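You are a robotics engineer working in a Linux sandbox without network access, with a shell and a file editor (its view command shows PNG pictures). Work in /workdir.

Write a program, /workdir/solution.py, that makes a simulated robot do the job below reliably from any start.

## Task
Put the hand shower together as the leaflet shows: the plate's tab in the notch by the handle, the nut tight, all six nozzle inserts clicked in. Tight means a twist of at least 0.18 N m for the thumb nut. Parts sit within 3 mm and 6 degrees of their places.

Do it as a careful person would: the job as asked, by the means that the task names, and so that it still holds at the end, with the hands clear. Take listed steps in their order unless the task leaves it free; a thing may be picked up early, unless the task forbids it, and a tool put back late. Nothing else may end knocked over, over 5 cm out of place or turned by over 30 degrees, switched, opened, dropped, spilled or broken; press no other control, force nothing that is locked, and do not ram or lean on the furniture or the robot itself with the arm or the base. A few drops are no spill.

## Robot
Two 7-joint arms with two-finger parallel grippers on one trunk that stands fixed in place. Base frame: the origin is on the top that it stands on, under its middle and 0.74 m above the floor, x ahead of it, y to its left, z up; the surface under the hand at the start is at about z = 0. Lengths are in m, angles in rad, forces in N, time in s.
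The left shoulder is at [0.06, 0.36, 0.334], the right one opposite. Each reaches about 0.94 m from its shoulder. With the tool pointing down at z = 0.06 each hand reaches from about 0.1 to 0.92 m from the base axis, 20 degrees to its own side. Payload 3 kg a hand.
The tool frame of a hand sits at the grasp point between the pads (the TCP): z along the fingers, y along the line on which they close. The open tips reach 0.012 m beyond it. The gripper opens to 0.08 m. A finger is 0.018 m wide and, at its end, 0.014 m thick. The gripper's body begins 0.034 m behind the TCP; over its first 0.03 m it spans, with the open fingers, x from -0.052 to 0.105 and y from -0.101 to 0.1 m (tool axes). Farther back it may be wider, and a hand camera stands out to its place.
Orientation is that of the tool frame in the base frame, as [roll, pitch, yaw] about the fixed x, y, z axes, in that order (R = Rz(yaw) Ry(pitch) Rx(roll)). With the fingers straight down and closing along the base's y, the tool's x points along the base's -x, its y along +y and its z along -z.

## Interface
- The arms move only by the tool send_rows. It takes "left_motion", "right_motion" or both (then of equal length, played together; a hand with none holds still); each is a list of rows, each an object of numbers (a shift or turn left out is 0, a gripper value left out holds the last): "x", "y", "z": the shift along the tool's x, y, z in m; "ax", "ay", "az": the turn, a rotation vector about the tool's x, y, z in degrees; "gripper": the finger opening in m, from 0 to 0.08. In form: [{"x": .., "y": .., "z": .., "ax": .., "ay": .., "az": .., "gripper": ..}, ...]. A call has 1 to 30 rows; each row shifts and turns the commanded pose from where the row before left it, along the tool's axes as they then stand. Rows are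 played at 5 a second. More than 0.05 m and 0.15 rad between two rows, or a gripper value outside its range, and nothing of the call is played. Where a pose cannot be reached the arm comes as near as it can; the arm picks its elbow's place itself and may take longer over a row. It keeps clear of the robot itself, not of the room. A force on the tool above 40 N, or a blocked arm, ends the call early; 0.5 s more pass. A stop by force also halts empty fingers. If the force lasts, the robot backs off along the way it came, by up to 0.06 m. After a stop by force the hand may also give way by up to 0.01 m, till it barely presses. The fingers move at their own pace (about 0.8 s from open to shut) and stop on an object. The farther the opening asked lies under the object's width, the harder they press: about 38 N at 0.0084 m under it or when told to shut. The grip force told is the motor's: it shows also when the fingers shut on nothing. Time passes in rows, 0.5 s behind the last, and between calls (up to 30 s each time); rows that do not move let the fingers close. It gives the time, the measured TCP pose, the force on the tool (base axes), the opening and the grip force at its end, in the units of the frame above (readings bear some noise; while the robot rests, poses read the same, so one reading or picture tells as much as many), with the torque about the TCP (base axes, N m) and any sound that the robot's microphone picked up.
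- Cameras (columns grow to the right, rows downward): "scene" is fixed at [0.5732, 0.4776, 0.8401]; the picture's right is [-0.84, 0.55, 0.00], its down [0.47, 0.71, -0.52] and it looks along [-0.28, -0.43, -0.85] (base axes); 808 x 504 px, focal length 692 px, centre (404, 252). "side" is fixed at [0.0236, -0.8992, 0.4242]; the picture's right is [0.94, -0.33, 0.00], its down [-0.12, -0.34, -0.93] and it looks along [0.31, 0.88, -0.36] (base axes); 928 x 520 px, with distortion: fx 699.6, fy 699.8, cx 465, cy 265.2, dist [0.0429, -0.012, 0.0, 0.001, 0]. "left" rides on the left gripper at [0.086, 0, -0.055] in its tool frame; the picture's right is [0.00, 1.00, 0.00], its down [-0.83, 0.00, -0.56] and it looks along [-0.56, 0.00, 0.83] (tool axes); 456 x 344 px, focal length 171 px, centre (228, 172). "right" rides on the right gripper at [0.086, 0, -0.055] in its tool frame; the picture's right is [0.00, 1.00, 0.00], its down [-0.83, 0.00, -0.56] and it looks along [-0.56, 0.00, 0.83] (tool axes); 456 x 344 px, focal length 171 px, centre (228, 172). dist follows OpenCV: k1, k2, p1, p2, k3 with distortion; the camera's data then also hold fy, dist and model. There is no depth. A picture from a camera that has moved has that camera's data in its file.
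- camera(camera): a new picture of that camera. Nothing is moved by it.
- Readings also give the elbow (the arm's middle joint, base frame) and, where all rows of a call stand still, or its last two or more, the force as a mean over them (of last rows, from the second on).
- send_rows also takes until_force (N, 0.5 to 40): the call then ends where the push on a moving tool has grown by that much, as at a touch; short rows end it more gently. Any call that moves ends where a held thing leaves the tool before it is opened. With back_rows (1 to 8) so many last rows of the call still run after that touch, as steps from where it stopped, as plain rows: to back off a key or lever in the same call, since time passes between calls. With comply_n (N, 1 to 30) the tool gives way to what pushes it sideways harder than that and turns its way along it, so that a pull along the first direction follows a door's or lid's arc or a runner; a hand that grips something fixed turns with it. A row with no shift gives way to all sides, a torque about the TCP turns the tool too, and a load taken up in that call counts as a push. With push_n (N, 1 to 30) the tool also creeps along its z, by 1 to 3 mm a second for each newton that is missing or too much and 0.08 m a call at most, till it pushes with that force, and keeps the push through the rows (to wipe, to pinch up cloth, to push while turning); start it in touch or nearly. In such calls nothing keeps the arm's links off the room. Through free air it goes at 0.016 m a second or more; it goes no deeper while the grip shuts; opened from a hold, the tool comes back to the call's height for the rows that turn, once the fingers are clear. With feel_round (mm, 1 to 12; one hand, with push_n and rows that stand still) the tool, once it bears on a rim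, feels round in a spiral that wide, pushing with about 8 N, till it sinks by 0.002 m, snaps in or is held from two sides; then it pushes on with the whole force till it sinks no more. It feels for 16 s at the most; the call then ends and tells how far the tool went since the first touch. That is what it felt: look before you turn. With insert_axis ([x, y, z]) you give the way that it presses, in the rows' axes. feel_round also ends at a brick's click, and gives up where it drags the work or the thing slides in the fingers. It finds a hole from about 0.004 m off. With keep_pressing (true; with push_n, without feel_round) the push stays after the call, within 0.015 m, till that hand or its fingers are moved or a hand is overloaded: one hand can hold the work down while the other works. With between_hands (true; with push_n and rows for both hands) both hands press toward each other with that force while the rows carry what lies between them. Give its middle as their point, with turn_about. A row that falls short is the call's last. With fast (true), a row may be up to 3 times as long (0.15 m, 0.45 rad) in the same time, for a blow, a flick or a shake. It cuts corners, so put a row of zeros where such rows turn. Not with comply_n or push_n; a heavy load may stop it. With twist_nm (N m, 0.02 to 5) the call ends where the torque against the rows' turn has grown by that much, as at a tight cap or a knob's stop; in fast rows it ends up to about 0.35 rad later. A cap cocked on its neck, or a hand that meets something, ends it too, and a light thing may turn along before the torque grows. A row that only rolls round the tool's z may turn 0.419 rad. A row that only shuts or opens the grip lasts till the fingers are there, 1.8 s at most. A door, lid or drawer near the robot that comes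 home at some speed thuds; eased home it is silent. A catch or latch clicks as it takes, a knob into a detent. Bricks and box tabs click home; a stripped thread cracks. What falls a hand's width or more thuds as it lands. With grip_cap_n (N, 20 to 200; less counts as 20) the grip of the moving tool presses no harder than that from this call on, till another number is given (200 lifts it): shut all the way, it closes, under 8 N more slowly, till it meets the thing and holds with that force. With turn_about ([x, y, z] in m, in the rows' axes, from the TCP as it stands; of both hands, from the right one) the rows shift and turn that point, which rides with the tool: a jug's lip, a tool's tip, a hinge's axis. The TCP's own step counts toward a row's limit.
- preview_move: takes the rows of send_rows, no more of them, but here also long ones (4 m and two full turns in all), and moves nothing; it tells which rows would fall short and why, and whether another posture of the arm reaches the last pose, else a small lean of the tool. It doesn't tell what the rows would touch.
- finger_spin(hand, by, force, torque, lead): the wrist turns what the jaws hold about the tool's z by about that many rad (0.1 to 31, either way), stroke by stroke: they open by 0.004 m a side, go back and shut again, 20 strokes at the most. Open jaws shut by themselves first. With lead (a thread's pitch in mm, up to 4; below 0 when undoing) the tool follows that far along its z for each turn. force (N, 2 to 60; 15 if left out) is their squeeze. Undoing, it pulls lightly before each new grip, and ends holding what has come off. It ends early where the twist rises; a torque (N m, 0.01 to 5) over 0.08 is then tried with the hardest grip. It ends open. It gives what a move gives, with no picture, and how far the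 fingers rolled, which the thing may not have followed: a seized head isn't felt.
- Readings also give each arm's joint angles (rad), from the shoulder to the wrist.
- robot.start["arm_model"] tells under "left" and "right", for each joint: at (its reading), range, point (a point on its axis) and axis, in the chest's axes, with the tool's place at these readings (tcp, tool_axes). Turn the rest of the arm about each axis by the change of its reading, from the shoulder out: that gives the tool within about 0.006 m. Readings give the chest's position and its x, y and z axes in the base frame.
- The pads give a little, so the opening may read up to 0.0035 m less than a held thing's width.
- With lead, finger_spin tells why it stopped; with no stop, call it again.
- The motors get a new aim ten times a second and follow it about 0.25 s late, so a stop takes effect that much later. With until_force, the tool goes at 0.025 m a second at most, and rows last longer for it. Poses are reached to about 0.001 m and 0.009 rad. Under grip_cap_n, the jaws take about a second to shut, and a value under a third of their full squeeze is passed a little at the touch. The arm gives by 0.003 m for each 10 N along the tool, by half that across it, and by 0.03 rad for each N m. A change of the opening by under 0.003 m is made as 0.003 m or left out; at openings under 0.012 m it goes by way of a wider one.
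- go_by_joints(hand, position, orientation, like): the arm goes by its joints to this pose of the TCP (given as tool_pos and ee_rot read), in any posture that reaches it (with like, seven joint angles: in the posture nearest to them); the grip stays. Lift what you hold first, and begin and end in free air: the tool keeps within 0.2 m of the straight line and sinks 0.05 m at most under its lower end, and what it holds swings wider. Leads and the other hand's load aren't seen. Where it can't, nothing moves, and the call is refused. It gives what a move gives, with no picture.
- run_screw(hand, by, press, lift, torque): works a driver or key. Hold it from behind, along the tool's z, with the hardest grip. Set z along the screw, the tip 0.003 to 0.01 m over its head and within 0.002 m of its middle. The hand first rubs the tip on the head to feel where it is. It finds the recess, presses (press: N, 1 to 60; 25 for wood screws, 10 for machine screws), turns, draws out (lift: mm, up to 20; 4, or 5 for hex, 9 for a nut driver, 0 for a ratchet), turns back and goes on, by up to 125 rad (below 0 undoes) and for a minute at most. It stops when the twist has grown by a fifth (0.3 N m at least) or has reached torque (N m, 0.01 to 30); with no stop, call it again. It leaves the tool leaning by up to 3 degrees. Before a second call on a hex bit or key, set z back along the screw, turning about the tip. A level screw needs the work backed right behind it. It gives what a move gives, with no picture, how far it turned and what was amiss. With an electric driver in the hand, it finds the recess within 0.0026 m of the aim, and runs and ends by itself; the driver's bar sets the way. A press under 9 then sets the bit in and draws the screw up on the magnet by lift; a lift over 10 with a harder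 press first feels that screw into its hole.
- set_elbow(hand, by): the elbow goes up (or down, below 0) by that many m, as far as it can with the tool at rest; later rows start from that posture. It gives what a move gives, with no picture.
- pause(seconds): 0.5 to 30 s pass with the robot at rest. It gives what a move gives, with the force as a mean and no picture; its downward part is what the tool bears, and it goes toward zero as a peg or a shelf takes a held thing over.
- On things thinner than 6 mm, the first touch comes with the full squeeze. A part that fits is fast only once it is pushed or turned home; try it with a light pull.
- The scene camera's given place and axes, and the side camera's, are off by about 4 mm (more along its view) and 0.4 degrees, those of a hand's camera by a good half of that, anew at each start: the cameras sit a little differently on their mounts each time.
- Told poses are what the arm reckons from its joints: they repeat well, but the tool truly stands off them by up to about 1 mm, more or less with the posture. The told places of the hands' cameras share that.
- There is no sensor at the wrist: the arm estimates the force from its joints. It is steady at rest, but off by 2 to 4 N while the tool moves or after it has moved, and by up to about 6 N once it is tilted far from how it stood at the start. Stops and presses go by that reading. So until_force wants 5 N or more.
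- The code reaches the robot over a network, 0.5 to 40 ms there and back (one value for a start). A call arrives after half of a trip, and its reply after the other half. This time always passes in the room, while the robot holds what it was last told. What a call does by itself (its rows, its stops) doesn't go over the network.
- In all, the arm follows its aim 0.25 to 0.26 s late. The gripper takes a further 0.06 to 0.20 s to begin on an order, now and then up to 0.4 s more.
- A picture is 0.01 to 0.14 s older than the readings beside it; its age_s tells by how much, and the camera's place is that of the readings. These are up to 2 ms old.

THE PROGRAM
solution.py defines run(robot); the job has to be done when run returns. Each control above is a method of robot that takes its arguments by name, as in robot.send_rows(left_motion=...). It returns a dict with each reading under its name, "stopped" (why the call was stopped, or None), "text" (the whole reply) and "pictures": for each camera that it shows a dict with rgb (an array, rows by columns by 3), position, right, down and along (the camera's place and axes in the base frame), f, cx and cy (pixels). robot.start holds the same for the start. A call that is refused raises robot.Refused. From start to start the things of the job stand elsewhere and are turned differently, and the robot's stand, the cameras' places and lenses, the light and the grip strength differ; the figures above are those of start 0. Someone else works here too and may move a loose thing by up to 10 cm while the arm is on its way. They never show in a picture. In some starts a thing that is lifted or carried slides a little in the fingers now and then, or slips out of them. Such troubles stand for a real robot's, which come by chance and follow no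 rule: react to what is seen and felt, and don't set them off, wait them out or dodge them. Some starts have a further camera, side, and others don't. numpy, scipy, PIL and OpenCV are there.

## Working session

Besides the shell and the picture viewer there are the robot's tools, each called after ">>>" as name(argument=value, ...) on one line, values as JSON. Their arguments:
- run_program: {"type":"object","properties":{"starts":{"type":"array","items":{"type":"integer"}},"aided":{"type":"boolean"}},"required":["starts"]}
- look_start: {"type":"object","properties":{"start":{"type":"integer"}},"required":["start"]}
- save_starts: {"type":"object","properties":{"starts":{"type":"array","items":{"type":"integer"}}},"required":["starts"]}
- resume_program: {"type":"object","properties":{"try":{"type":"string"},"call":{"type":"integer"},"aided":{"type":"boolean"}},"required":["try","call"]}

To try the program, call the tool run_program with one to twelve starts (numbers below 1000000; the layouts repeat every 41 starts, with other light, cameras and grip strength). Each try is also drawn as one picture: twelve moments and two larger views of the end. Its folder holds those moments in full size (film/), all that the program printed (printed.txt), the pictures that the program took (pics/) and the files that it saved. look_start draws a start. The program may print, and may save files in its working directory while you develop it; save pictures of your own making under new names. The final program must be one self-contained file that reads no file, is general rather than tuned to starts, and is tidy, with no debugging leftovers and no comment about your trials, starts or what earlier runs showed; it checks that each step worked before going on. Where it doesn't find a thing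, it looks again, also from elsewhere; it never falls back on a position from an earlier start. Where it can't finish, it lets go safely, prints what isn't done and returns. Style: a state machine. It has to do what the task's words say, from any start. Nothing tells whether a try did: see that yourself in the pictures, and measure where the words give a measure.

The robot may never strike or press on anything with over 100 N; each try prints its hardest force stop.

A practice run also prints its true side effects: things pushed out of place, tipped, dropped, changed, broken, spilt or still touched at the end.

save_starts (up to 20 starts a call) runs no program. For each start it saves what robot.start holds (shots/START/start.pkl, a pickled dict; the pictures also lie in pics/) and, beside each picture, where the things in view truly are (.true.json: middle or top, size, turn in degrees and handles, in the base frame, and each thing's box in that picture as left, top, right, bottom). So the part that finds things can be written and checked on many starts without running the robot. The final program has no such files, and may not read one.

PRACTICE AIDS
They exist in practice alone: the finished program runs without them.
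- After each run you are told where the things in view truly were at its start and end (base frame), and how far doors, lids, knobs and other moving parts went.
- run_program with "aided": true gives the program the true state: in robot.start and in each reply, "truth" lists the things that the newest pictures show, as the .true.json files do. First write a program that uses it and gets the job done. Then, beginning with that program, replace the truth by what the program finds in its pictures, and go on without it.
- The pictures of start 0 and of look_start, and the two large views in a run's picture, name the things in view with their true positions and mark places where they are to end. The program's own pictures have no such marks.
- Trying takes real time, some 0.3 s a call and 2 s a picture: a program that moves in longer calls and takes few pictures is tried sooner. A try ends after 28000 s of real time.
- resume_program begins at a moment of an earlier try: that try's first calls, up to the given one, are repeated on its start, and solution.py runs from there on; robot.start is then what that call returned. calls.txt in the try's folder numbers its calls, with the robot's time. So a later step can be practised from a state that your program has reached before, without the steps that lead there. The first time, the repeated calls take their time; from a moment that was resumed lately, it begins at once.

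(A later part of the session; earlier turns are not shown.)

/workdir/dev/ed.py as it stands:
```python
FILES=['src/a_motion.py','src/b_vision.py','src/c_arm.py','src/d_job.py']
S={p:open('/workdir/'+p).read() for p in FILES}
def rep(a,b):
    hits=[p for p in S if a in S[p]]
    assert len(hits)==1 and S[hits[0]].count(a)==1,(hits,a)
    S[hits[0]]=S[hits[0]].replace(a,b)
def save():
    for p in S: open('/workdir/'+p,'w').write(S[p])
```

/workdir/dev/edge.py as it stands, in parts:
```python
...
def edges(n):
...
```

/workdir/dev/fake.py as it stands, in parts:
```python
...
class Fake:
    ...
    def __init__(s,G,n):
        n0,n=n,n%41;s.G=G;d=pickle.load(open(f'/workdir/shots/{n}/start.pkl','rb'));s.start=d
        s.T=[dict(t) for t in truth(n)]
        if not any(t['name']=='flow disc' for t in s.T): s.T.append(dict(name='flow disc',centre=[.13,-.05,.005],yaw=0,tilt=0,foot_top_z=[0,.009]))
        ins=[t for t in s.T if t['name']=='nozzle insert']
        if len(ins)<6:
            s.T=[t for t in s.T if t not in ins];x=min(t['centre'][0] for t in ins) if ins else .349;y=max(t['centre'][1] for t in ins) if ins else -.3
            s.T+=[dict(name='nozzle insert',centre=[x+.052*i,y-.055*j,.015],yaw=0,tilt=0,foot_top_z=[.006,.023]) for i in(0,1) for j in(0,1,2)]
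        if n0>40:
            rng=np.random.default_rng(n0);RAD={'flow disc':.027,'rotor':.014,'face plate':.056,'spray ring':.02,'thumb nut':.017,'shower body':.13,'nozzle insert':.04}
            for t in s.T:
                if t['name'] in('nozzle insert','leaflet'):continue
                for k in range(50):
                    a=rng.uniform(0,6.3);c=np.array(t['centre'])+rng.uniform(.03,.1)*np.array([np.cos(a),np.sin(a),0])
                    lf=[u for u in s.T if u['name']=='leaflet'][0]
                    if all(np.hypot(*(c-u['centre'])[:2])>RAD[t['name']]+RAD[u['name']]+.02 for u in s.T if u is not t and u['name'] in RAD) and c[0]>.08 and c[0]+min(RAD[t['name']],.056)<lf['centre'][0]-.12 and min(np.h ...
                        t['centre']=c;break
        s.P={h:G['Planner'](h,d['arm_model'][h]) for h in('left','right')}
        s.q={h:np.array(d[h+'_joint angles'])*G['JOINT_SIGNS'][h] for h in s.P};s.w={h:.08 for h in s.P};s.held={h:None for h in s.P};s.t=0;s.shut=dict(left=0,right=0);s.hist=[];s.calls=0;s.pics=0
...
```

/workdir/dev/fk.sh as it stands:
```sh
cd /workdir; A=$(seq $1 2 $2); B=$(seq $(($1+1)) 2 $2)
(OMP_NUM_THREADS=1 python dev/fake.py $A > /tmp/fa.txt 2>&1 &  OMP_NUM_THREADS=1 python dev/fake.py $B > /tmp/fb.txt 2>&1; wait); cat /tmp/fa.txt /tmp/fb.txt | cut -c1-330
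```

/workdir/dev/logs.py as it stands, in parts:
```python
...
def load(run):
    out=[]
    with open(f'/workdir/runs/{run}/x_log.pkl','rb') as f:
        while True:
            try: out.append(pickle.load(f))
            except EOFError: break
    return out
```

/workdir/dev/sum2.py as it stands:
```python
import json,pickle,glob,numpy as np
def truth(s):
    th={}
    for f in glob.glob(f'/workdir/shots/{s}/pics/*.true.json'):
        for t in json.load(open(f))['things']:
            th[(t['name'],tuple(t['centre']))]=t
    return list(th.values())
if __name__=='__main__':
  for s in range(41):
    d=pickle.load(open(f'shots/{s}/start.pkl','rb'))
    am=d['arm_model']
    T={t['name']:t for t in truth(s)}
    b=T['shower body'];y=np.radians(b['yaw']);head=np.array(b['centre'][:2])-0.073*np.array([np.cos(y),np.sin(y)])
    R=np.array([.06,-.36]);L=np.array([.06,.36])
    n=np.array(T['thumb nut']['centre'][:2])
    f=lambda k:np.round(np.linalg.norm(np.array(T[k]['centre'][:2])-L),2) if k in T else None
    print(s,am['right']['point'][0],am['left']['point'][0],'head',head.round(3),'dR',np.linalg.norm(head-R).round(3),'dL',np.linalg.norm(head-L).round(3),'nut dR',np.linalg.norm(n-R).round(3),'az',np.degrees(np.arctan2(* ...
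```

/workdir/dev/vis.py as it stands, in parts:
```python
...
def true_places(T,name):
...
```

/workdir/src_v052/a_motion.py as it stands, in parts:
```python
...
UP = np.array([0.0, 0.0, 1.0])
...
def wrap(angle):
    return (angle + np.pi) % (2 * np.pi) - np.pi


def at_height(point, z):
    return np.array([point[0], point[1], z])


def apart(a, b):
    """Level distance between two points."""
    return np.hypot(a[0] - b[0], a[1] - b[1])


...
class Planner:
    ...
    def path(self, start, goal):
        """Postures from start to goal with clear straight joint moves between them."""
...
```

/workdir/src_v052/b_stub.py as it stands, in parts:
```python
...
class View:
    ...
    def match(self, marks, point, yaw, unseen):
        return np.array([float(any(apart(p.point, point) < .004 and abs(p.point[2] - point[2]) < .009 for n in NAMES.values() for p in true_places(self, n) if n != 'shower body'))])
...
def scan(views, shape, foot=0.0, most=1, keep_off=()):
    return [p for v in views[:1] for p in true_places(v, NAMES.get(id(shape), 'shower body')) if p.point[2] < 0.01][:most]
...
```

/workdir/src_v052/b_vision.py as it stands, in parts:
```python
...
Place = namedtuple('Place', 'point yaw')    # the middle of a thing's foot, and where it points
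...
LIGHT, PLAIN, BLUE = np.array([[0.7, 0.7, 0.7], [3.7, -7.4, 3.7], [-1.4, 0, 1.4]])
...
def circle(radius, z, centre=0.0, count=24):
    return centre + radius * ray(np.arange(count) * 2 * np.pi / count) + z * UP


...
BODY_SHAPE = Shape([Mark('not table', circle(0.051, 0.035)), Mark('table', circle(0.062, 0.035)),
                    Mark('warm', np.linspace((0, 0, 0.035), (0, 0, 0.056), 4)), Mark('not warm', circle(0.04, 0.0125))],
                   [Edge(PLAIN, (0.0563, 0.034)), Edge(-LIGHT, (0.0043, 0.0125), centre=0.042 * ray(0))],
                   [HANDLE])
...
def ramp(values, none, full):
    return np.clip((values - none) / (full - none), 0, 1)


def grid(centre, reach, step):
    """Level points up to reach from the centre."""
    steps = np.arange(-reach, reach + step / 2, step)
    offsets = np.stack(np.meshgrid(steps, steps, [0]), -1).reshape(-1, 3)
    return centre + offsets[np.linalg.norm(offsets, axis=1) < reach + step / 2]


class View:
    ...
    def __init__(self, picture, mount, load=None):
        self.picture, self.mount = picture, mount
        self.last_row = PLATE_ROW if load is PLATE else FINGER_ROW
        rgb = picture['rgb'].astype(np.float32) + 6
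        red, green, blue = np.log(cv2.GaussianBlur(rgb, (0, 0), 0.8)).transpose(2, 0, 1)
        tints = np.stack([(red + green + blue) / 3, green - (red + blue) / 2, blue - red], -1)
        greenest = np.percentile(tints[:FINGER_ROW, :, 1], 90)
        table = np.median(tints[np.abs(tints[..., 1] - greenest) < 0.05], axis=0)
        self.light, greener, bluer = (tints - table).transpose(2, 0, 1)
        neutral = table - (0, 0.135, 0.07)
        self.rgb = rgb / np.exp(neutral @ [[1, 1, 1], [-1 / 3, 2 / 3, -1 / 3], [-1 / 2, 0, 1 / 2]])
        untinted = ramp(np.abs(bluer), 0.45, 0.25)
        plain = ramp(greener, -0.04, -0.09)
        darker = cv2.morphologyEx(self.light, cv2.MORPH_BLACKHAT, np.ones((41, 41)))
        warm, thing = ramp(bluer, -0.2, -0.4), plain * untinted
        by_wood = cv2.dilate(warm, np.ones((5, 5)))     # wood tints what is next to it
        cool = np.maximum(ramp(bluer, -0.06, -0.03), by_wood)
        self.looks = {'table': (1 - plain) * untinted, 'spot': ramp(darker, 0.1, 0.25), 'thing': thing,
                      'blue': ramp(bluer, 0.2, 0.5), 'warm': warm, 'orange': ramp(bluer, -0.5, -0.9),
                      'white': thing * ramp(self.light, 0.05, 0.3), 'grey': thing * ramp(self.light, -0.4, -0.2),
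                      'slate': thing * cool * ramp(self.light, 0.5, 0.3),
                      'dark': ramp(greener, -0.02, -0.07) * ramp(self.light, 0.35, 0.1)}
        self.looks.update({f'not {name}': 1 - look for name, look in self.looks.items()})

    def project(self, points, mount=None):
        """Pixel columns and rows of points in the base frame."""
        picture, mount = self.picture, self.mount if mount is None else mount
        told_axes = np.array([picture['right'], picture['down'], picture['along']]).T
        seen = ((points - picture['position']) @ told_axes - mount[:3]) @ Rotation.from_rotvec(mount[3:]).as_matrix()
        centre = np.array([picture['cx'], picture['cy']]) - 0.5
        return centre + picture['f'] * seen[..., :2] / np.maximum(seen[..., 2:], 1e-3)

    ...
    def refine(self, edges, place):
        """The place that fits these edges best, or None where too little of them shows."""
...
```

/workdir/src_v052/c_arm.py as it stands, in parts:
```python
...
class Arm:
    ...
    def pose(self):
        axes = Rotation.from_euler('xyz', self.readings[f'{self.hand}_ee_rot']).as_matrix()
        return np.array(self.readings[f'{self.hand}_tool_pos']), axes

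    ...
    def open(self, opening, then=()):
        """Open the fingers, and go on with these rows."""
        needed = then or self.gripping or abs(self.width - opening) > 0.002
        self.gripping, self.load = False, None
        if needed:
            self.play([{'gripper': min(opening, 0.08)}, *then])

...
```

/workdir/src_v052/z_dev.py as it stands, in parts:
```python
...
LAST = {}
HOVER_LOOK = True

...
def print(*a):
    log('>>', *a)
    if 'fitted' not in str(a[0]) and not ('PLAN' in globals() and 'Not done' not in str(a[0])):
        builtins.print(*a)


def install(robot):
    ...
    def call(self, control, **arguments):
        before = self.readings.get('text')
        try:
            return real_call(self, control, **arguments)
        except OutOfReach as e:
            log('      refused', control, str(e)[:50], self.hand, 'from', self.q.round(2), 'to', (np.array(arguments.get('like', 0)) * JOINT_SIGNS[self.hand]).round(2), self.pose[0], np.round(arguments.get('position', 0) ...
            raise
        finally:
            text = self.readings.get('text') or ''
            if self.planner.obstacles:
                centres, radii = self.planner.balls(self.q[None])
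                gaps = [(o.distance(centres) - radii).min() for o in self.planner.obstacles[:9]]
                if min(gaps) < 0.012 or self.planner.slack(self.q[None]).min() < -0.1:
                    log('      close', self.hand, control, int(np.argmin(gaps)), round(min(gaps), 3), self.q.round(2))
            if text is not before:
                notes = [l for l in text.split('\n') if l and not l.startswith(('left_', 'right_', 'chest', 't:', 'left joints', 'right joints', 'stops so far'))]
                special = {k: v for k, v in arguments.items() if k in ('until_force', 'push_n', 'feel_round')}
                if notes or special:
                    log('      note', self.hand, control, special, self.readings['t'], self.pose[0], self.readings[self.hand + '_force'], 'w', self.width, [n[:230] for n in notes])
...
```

View /workdir/dev/m.png

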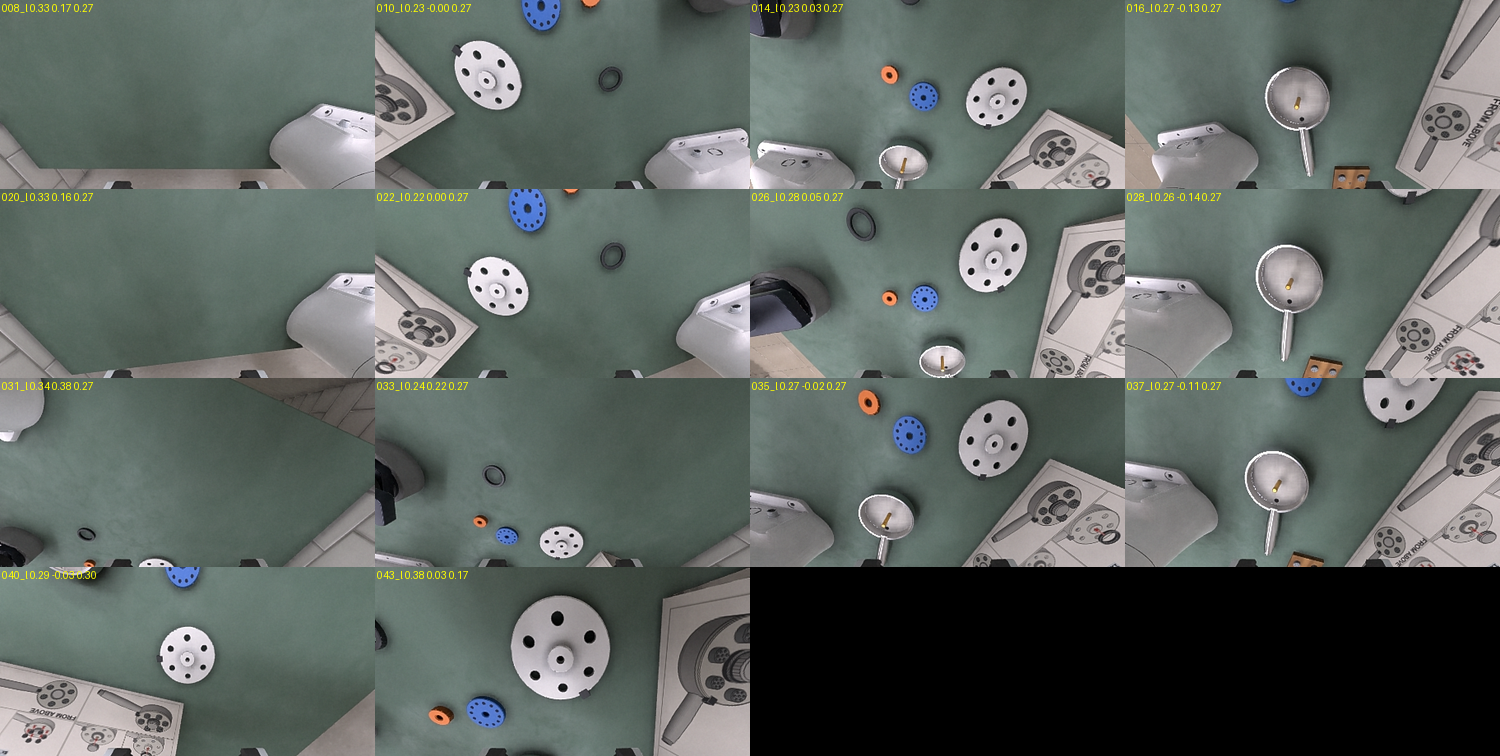

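```bash
cd /workdir; cat > dev/pv.py <<'F'
import json,glob,os,sys,numpy as np
from PIL import Image
sys.path.insert(0,'/workdir')
G={}
exec(compile(''.join(open(f'/workdir/src/{f}.py').read() for f in ('a_motion','b_vision','c_arm','d_job')),'sol','exec'),G);globals().update({k:v for k,v in G.items() if k[0]!='_'})
def pic(f):
    d=json.load(open(f[:-3]+'json'));d={k:(np.array(v) if isinstance(v,list) else v) for k,v in d.items()};d['rgb']=np.array(Image.open(f).convert('RGB'));return d
def files(run,hand='*'):return [f for f in sorted(glob.glob(f'/workdir/runs/{run}/pics/*_{hand}.png'),key=lambda f:int(os.path.basename(f).split('_')[0])) if not os.path.basename(f).startswith('000')]
np.set_printoptions(precision=3,suppress=True,linewidth=200)
F
python3 - <<'F'
import sys;sys.path.insert(0,'dev')
from pv import *
fs=files('053_start140','left');ims=[]
for k in (3,7,11):
    v=View(pic(fs[k]),np.zeros(6));pts=grid(np.array([.2485,-.212,0]),.015,.003)
    sc=v.match(BODY_SHAPE.marks,pts);m=sc.min(0)+sc.mean(0);b=m.argmax();print(fs[k][-12:],pts[b],sc[:,b])
    pl=v.refine(BODY_SHAPE.edges[:1],Place(pts[b],0.));print(pl,v.match(BODY_SHAPE.marks,*pl))
    pl=v.refine(BODY_SHAPE.edges,Place(pl.point,-1.5));print(pl,v.match(BODY_SHAPE.marks,*pl),v.match(BODY_SHAPE.pointers,*pl))
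    c=v.project(pl.point+.035*UP).astype(int);im=v.picture['rgb'][c[1]-50:c[1]+50,c[0]-50:c[0]+50,::-1];im=cv2.resize(im,(500,500),interpolation=cv2.INTER_NEAREST)
    for p in v.project(pl.point+BODY_SHAPE.marks[2].points):cv2.circle(im,tuple(((p-c+50.5)*5).astype(int).tolist()),2,(255,0,0),-1)
    ims.append(im)
cv2.imwrite('dev/m.png',np.hstack(ims))
F
```

```text
016_left.png [ 0.242 -0.215  0.   ] [1.    0.958 1.    1.   ]
Place(point=array([ 0.247, -0.213,  0.   ]), yaw=np.float64(-0.7459159126026356)) [1.    0.958 1.    1.   ]
Place(point=array([ 0.247, -0.213,  0.   ]), yaw=np.float64(-1.6524859182581897)) [1.    0.956 0.926 1.   ] [0.014]
028_left.png [ 0.242 -0.215  0.   ] [1.    0.958 1.    1.   ]
Place(point=array([ 0.247, -0.214,  0.   ]), yaw=np.float64(-0.7709643407882917)) [1.    0.955 1.    1.   ]
Place(point=array([ 0.248, -0.214,  0.   ]), yaw=np.float64(-1.6350167570469885)) [1.    0.903 0.92  1.   ] [0.168]
037_left.png [ 0.242 -0.212  0.   ] [1.    0.954 1.    1.   ]
Place(point=array([ 0.247, -0.212,  0.   ]), yaw=np.float64(-0.20900971901743526)) [1.    0.937 1.    1.   ]
Place(point=array([ 0.248, -0.215,  0.   ]), yaw=np.float64(-1.6229770401543526)) [1.    0.907 0.779 1.   ] [0.214]
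```

View /workdir/dev/m.png

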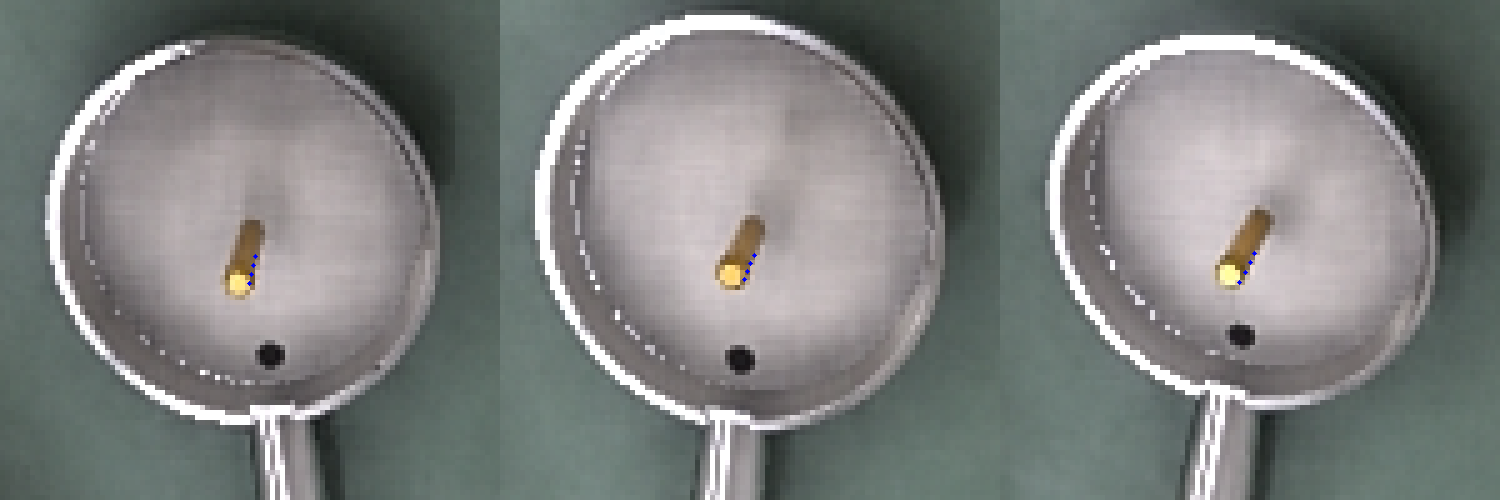

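```bash
cd /workdir; cat dev/vis.py | head -40; cat dev/logs.py; python3 - <<'F'
import sys;sys.path.insert(0,'dev')
from pv import *
fs=files('053_start140','left');ims=[]
print([os.path.basename(f)[:3] for f in fs])
for k in (3,):
    v=View(pic(fs[k]),np.zeros(6));c=v.project(np.array([.247,-.213,.035])).astype(int);s=np.s_[c[1]-50:c[1]+50,c[0]-50:c[0]+50]
    for a in (v.picture['rgb'][s][...,::-1],np.dstack([255*v.looks['table'][s]]*3),np.dstack([np.clip(128+100*(v.rgb@PLAIN)[s],0,255)]*3)):ims.append(cv2.resize(a.astype(np.uint8),(400,400),interpolation=cv2.INTER_NEAREST))
    print(v.picture['rgb'][s][50,2:20].T)
cv2.imwrite('dev/m.png',np.hstack(ims))
F
```

```text
import sys,time; sys.path.insert(0,'/workdir/dev')
import logs
exec(compile(''.join(open(f'/workdir/src/{f}.py').read() for f in ('a_motion','b_vision')),'sol','exec'))
from geo import save
np.set_printoptions(precision=2,suppress=True,linewidth=200)
HEAD_SHAPE=plate_shape(.04,range(6),HANDLE)
PARTS={p.name:p for p in(DISC,ROTOR,PLATE,RING,NUT,INSERT)}
def true_places(T,name):
    out=[]
    for t in T or []:
        if t['name']==name:
            yaw=np.radians(t['yaw']);back={'shower body':.073,'face plate':.0035}.get(name,0)
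            p=at_height(np.array(t['centre'])-back*ray(yaw),t['foot_top_z'][0])
            if name=='leaflet': yaw+=np.pi/2;p=p-.0965*ray(yaw)
            out.append(Place(p,yaw))
    return out
def mounts(L,verbose=False):
    M={}
    for h,name,shape in(('left','face plate',PLATE.shape),('right','shower body',HEAD_SHAPE)):
        E=[e for e in L if e['hand']==h and e['stack'][0]=='calibrate'][-4:]
        M[h]=np.zeros(6)
        if len(E)<4: continue
        t=[p for e in E for p in true_places(e['truth'],name)][-1];pl=Place(at_height(t.point,0),t.yaw);V=[]
        for e in E:
            v=View(e['pic'],M[h]);p=sight(v,shape,pl,.03)
            if not p: print('no plate',h,e['n']);continue
            V.append(v);M[h],pl=fit_mount(V,shape,[pl]*(len(V)-1)+[p])
        if verbose: print(h,M[h][:3]*1e3,np.degrees(M[h][3:]),'err',(pl.point-t.point)*1e3,round(np.degrees(wrap(pl.yaw-t.yaw)),1),np.array([np.median(abs(v.misses(v.outline(shape.edges,pl,2),pl))) for v in V]),np.array([(v.refine(shape.edges,pl).point-pl.point)[:2]*1e3 for v in V]).ravel())
    return M
def down_axes(e):
    d=np.array(e['pic']['along'])*[1,1,0];d/=np.linalg.norm(d);return np.array([d,np.cross(UP,d)])
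RUNS=['022_start0','022_start7','022_start13','022_start22','019_start1']
def pic_view(run,n,hand='right',mount=np.zeros(6)):
    import json
    from PIL import Image
    f=f'/workdir/runs/{run}/pics/{n:03d}_{hand}'
    d=json.load(open(f+'.json'));d={k:np.array(v) if isinstance(v,list) else v for k,v in d.items()}
    d['rgb']=np.array(Image.open(f+'.png').convert('RGB'))
    return View(d,mount)
import pickle
def load(run):
    out=[]
    with open(f'/workdir/runs/{run}/x_log.pkl','rb') as f:
        while True:
            try: out.append(pickle.load(f))
            except EOFError: break
    return out
['008', '010', '014', '016', '020', '022', '026', '028', '031', '033', '035', '037', '040', '043', '047', '052', '056', '068', '071', '074', '077', '080', '092', '103', '107', '119', '132', '136', '145', '155', '162', '175', '184', '186', '190', '266', '278', '347']
[[ 99  99  97  96  99  98  92 101 255 255 144 102 108 107 102 133  94 107]
 [114 112 110 109 111 110 103 107 255 255 137  97 102 101  96 128  90 102]
 [109 109 108 107 108 108 100 106 255 255 139  95 101 100  96 131  94 105]]
```

View /workdir/dev/m.png

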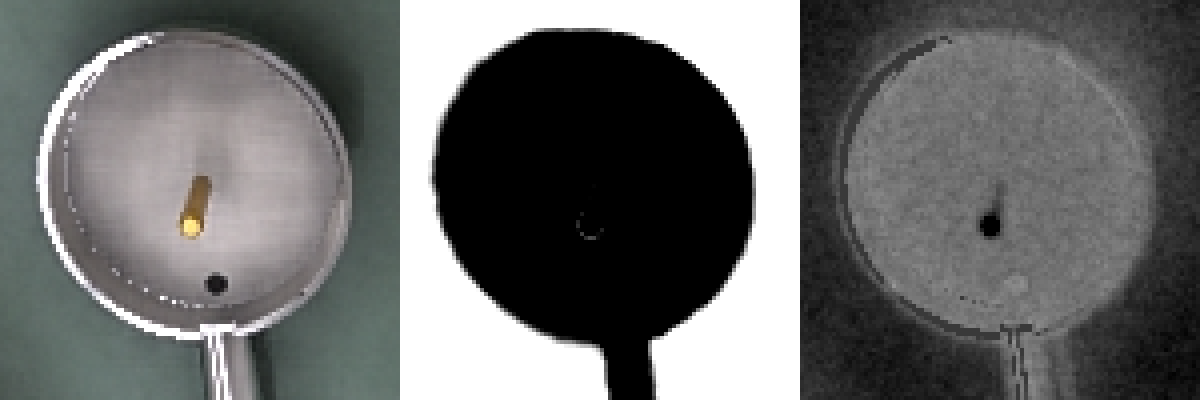

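```bash
cd /workdir; python3 - <<'F'
import sys;sys.path.insert(0,'dev')
from ed import *
rep('''        untinted = ramp(np.abs(bluer), 0.45, 0.25)
''','''        glaring = rgb.min(-1) > 230     # such pixels have lost the camera's colour cast
        self.rgb[glaring] = self.rgb[glaring].mean(-1, keepdims=True)
        untinted = ramp(np.abs(bluer), 0.45, 0.25)
''')
save()
F
cat > dev/b1.py <<'F'
import sys,glob,os;sys.path.insert(0,'/workdir/dev')
from vis import *
def mod(d):
    G={};exec(compile(''.join(open(f'/workdir/{d}/{f}.py').read() for f in ('a_motion','b_vision')),'sol','exec'),G);return G
M=[mod('src_v052'),mod('src')];R=[]
for f in sorted(glob.glob('/workdir/runs/0[3-5]*/x_log.pkl')):
    run=f.split('/')[-2]
    for e in logs.load(run):
        if e['part'] not in('flow disc','rotor','face plate') or not e['truth'] or e['head'] is None:continue
        if not (e['stack'][0] in('line_up','find_head')) or e['pose'][0][2]<.12:continue
        if e['part']=='face plate' and not e['load']:continue
        t=true_places(e['truth'],'shower body')
        if not t:continue
        t=t[0];row=[]
        for G in M:
            load=e['load'] and {p.name:p for p in(G['DISC'],G['ROTOR'],G['PLATE'])}[e['load']]
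            v=G['View'](e['pic'],e['mount'],load);p=G['sight'](v,G['BODY_SHAPE'],G['Place'](at_height(t.point,0),t.yaw),.015)
            row+=[apart(p.point,t.point)*1e3,np.degrees(wrap(p.yaw-t.yaw))] if p else [np.nan]*2
        R.append((run,e['n'],*row,(e['pic']['rgb'].min(-1)>224).sum()))
A=np.array([r[2:] for r in R]);print(len(A),np.isnan(A).sum(0));print(np.nanpercentile(abs(A),[50,90,99,100],axis=0))
for r in R:
    if abs(r[2]-r[4])>.35 or max(r[2],r[4])>2:print(r[:2],np.array(r[2:]))
F
python3 dev/b1.py; python3 - <<'F'
import sys;sys.path.insert(0,'dev')
from pv import *
fs=files('053_start140','left')
for k in (2,3,6,7,10,11):print(scan([View(pic(fs[k]),np.zeros(6))],BODY_SHAPE))
F
```

```text
468 [8 8 8 8 0]
[[   0.77    0.34    0.74    0.36  437.  ]
 [   1.42    0.79    1.45    0.78 1145.3 ]
 [   1.94    1.41    1.98    1.22 3391.18]
 [   2.18    2.      2.25    2.06 6209.  ]]
('030_start20', 14) [2.02 0.94 2.02 0.94 0.  ]
('031_start20', 9) [  2.07   0.77   2.11   0.85 175.  ]
('031_start20', 32) [ 2.05  0.64  2.05  0.64 14.  ]
('033_start28', 8) [  0.35   1.11   0.73  -0.03 712.  ]
('033_start28', 16) [  1.15   1.38   0.14  -0.33 740.  ]
('037_start49', 43) [  2.18   0.75   2.25   0.86 198.  ]
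('037_start49', 85) [  1.95   0.78   2.05   0.95 241.  ]
('038_start46', 55) [  0.57   0.87   0.14   0.27 957.  ]
('039_start5', 14) [  1.17   0.23   1.52  -0.43 547.  ]
('041_start22', 82) [  0.9   -0.04   1.32   0.52 822.  ]
[]
[Place(point=array([ 0.245, -0.214,  0.   ]), yaw=np.float64(-1.4678982244426313))]
[]
[Place(point=array([ 0.245, -0.214,  0.   ]), yaw=np.float64(-1.4719049028407514))]
[Place(point=array([ 0.246, -0.212,  0.   ]), yaw=np.float64(-1.4848105329838817))]
[Place(point=array([ 0.245, -0.214,  0.   ]), yaw=np.float64(-1.4802691205012064))]
```

```bash
cd /workdir; sed -i 's/if abs(r\[2\]-r\[4\])>.35 or max(r\[2\],r\[4\])>2:/if np.isnan(r[4]):/' dev/b1.py; python3 dev/b1.py | tail -8 | cut -c1-22 | tr '\n' ' '; python3 - <<'F'
s=open('dev/fake.py').read()
s=s.replace("if t['name'] in('nozzle insert','leaflet'):continue","if t['name'] in('nozzle insert','leaflet') or n0>=1000 and t['name']!='shower body':continue")
s=s.replace("rng.uniform(.03,.1)","rng.uniform(.03 if n0<1000 else .06,.1)")
open('dev/fake.py','w').write(s)
F
bash dev/fk.sh 1000 1163
```

```text
('031_start12', 126) [ ('031_start12', 129) [ ('039_start22', 130) [ ('039_start22', 131) [ ('039_start22', 135) [ ('039_start31', 9) [   ('039_start5', 19) [ n ('040_start22', 147) [ 
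Still running in the background as job /tmp/bash_jobs.1000/cb2e18fc5e8a (pid 14091).
```

```bash
cd /workdir; sed 's/\b1[01][0-9][0-9] \(1[01][0-9][0-9] \)\+//g' /tmp/bash_jobs.1000/cb2e18fc5e8a/stdout | tail -n +2 | grep -v '^ *[0-9]* *$' | cut -c1-260
```

```text
 1014 cpu 5 sim 192 12 ['put_on_stud: the left arm finds no way there', 'Not done: flow disc, rotor, face plate, spray ring, thumb nut, nozzle '] [(' body', [0.12, -0.06]), (' disc', [0.42, 0.29]), ('rotor', [0.08, 0.1])]
 1052 cpu 5 sim 183 12 ['put_on_stud: the left arm finds no way there', 'Not done: flow disc, rotor, face plate, spray ring, thumb nut, nozzle '] [(' body', [0.12, -0.1]), (' disc', [0.38, 0.31]), ('rotor', [0.23, 0.23])]
 1066 cpu 4 sim 191 12 ['put_on_stud: the left arm finds no way there', 'Not done: flow disc, rotor, face plate, spray ring, thumb nut, nozzle '] [(' body', [0.1, -0.12]), (' disc', [0.48, 0.23]), ('rotor', [0.1, 0.21])]
 1011 cpu 5 sim 183 12 ['put_on_stud: the left arm finds no way there', 'Not done: flow disc, rotor, face plate, spray ring, thumb nut, nozzle '] [(' body', [0.12, -0.1]), (' disc', [0.38, 0.31]), ('rotor', [0.23, 0.23])]
 1093 cpu 11 sim 815 10 ['put_on_stud: the left arm finds no way there', 'pick: the face plate is no longer there', 'The hand shower is put together.'] 
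 1107 cpu 4 sim 191 12 ['put_on_stud: the left arm finds no way there', 'Not done: flow disc, rotor, face plate, spray ring, thumb nut, nozzle '] [(' body', [0.12, -0.1]), (' disc', [0.48, 0.23]), ('rotor', [0.1, 0.21])]
```

```bash
cd /workdir; sed -i 's/^HOVER_LOOK = True/HOVER_LOOK = False/' src/z_dev.py; python3 - <<'F'
s=open('src/z_dev.py').read()
s=s.replace("""            if text is not before:
""","""            stops = self.readings.get('stops so far')
            if stops != LAST.get('stops'):
                LAST['stops'] = stops
                print('STOP', stops, [f.function for f in inspect.stack()[1:6]], self.hand, self.readings['t'], self.pose[0], self.readings[self.hand + '_force'])
            if text is not before:
""")
open('src/z_dev.py','w').write(s)
F
bash dev/mk.sh dev
```

```text
(no output)
```

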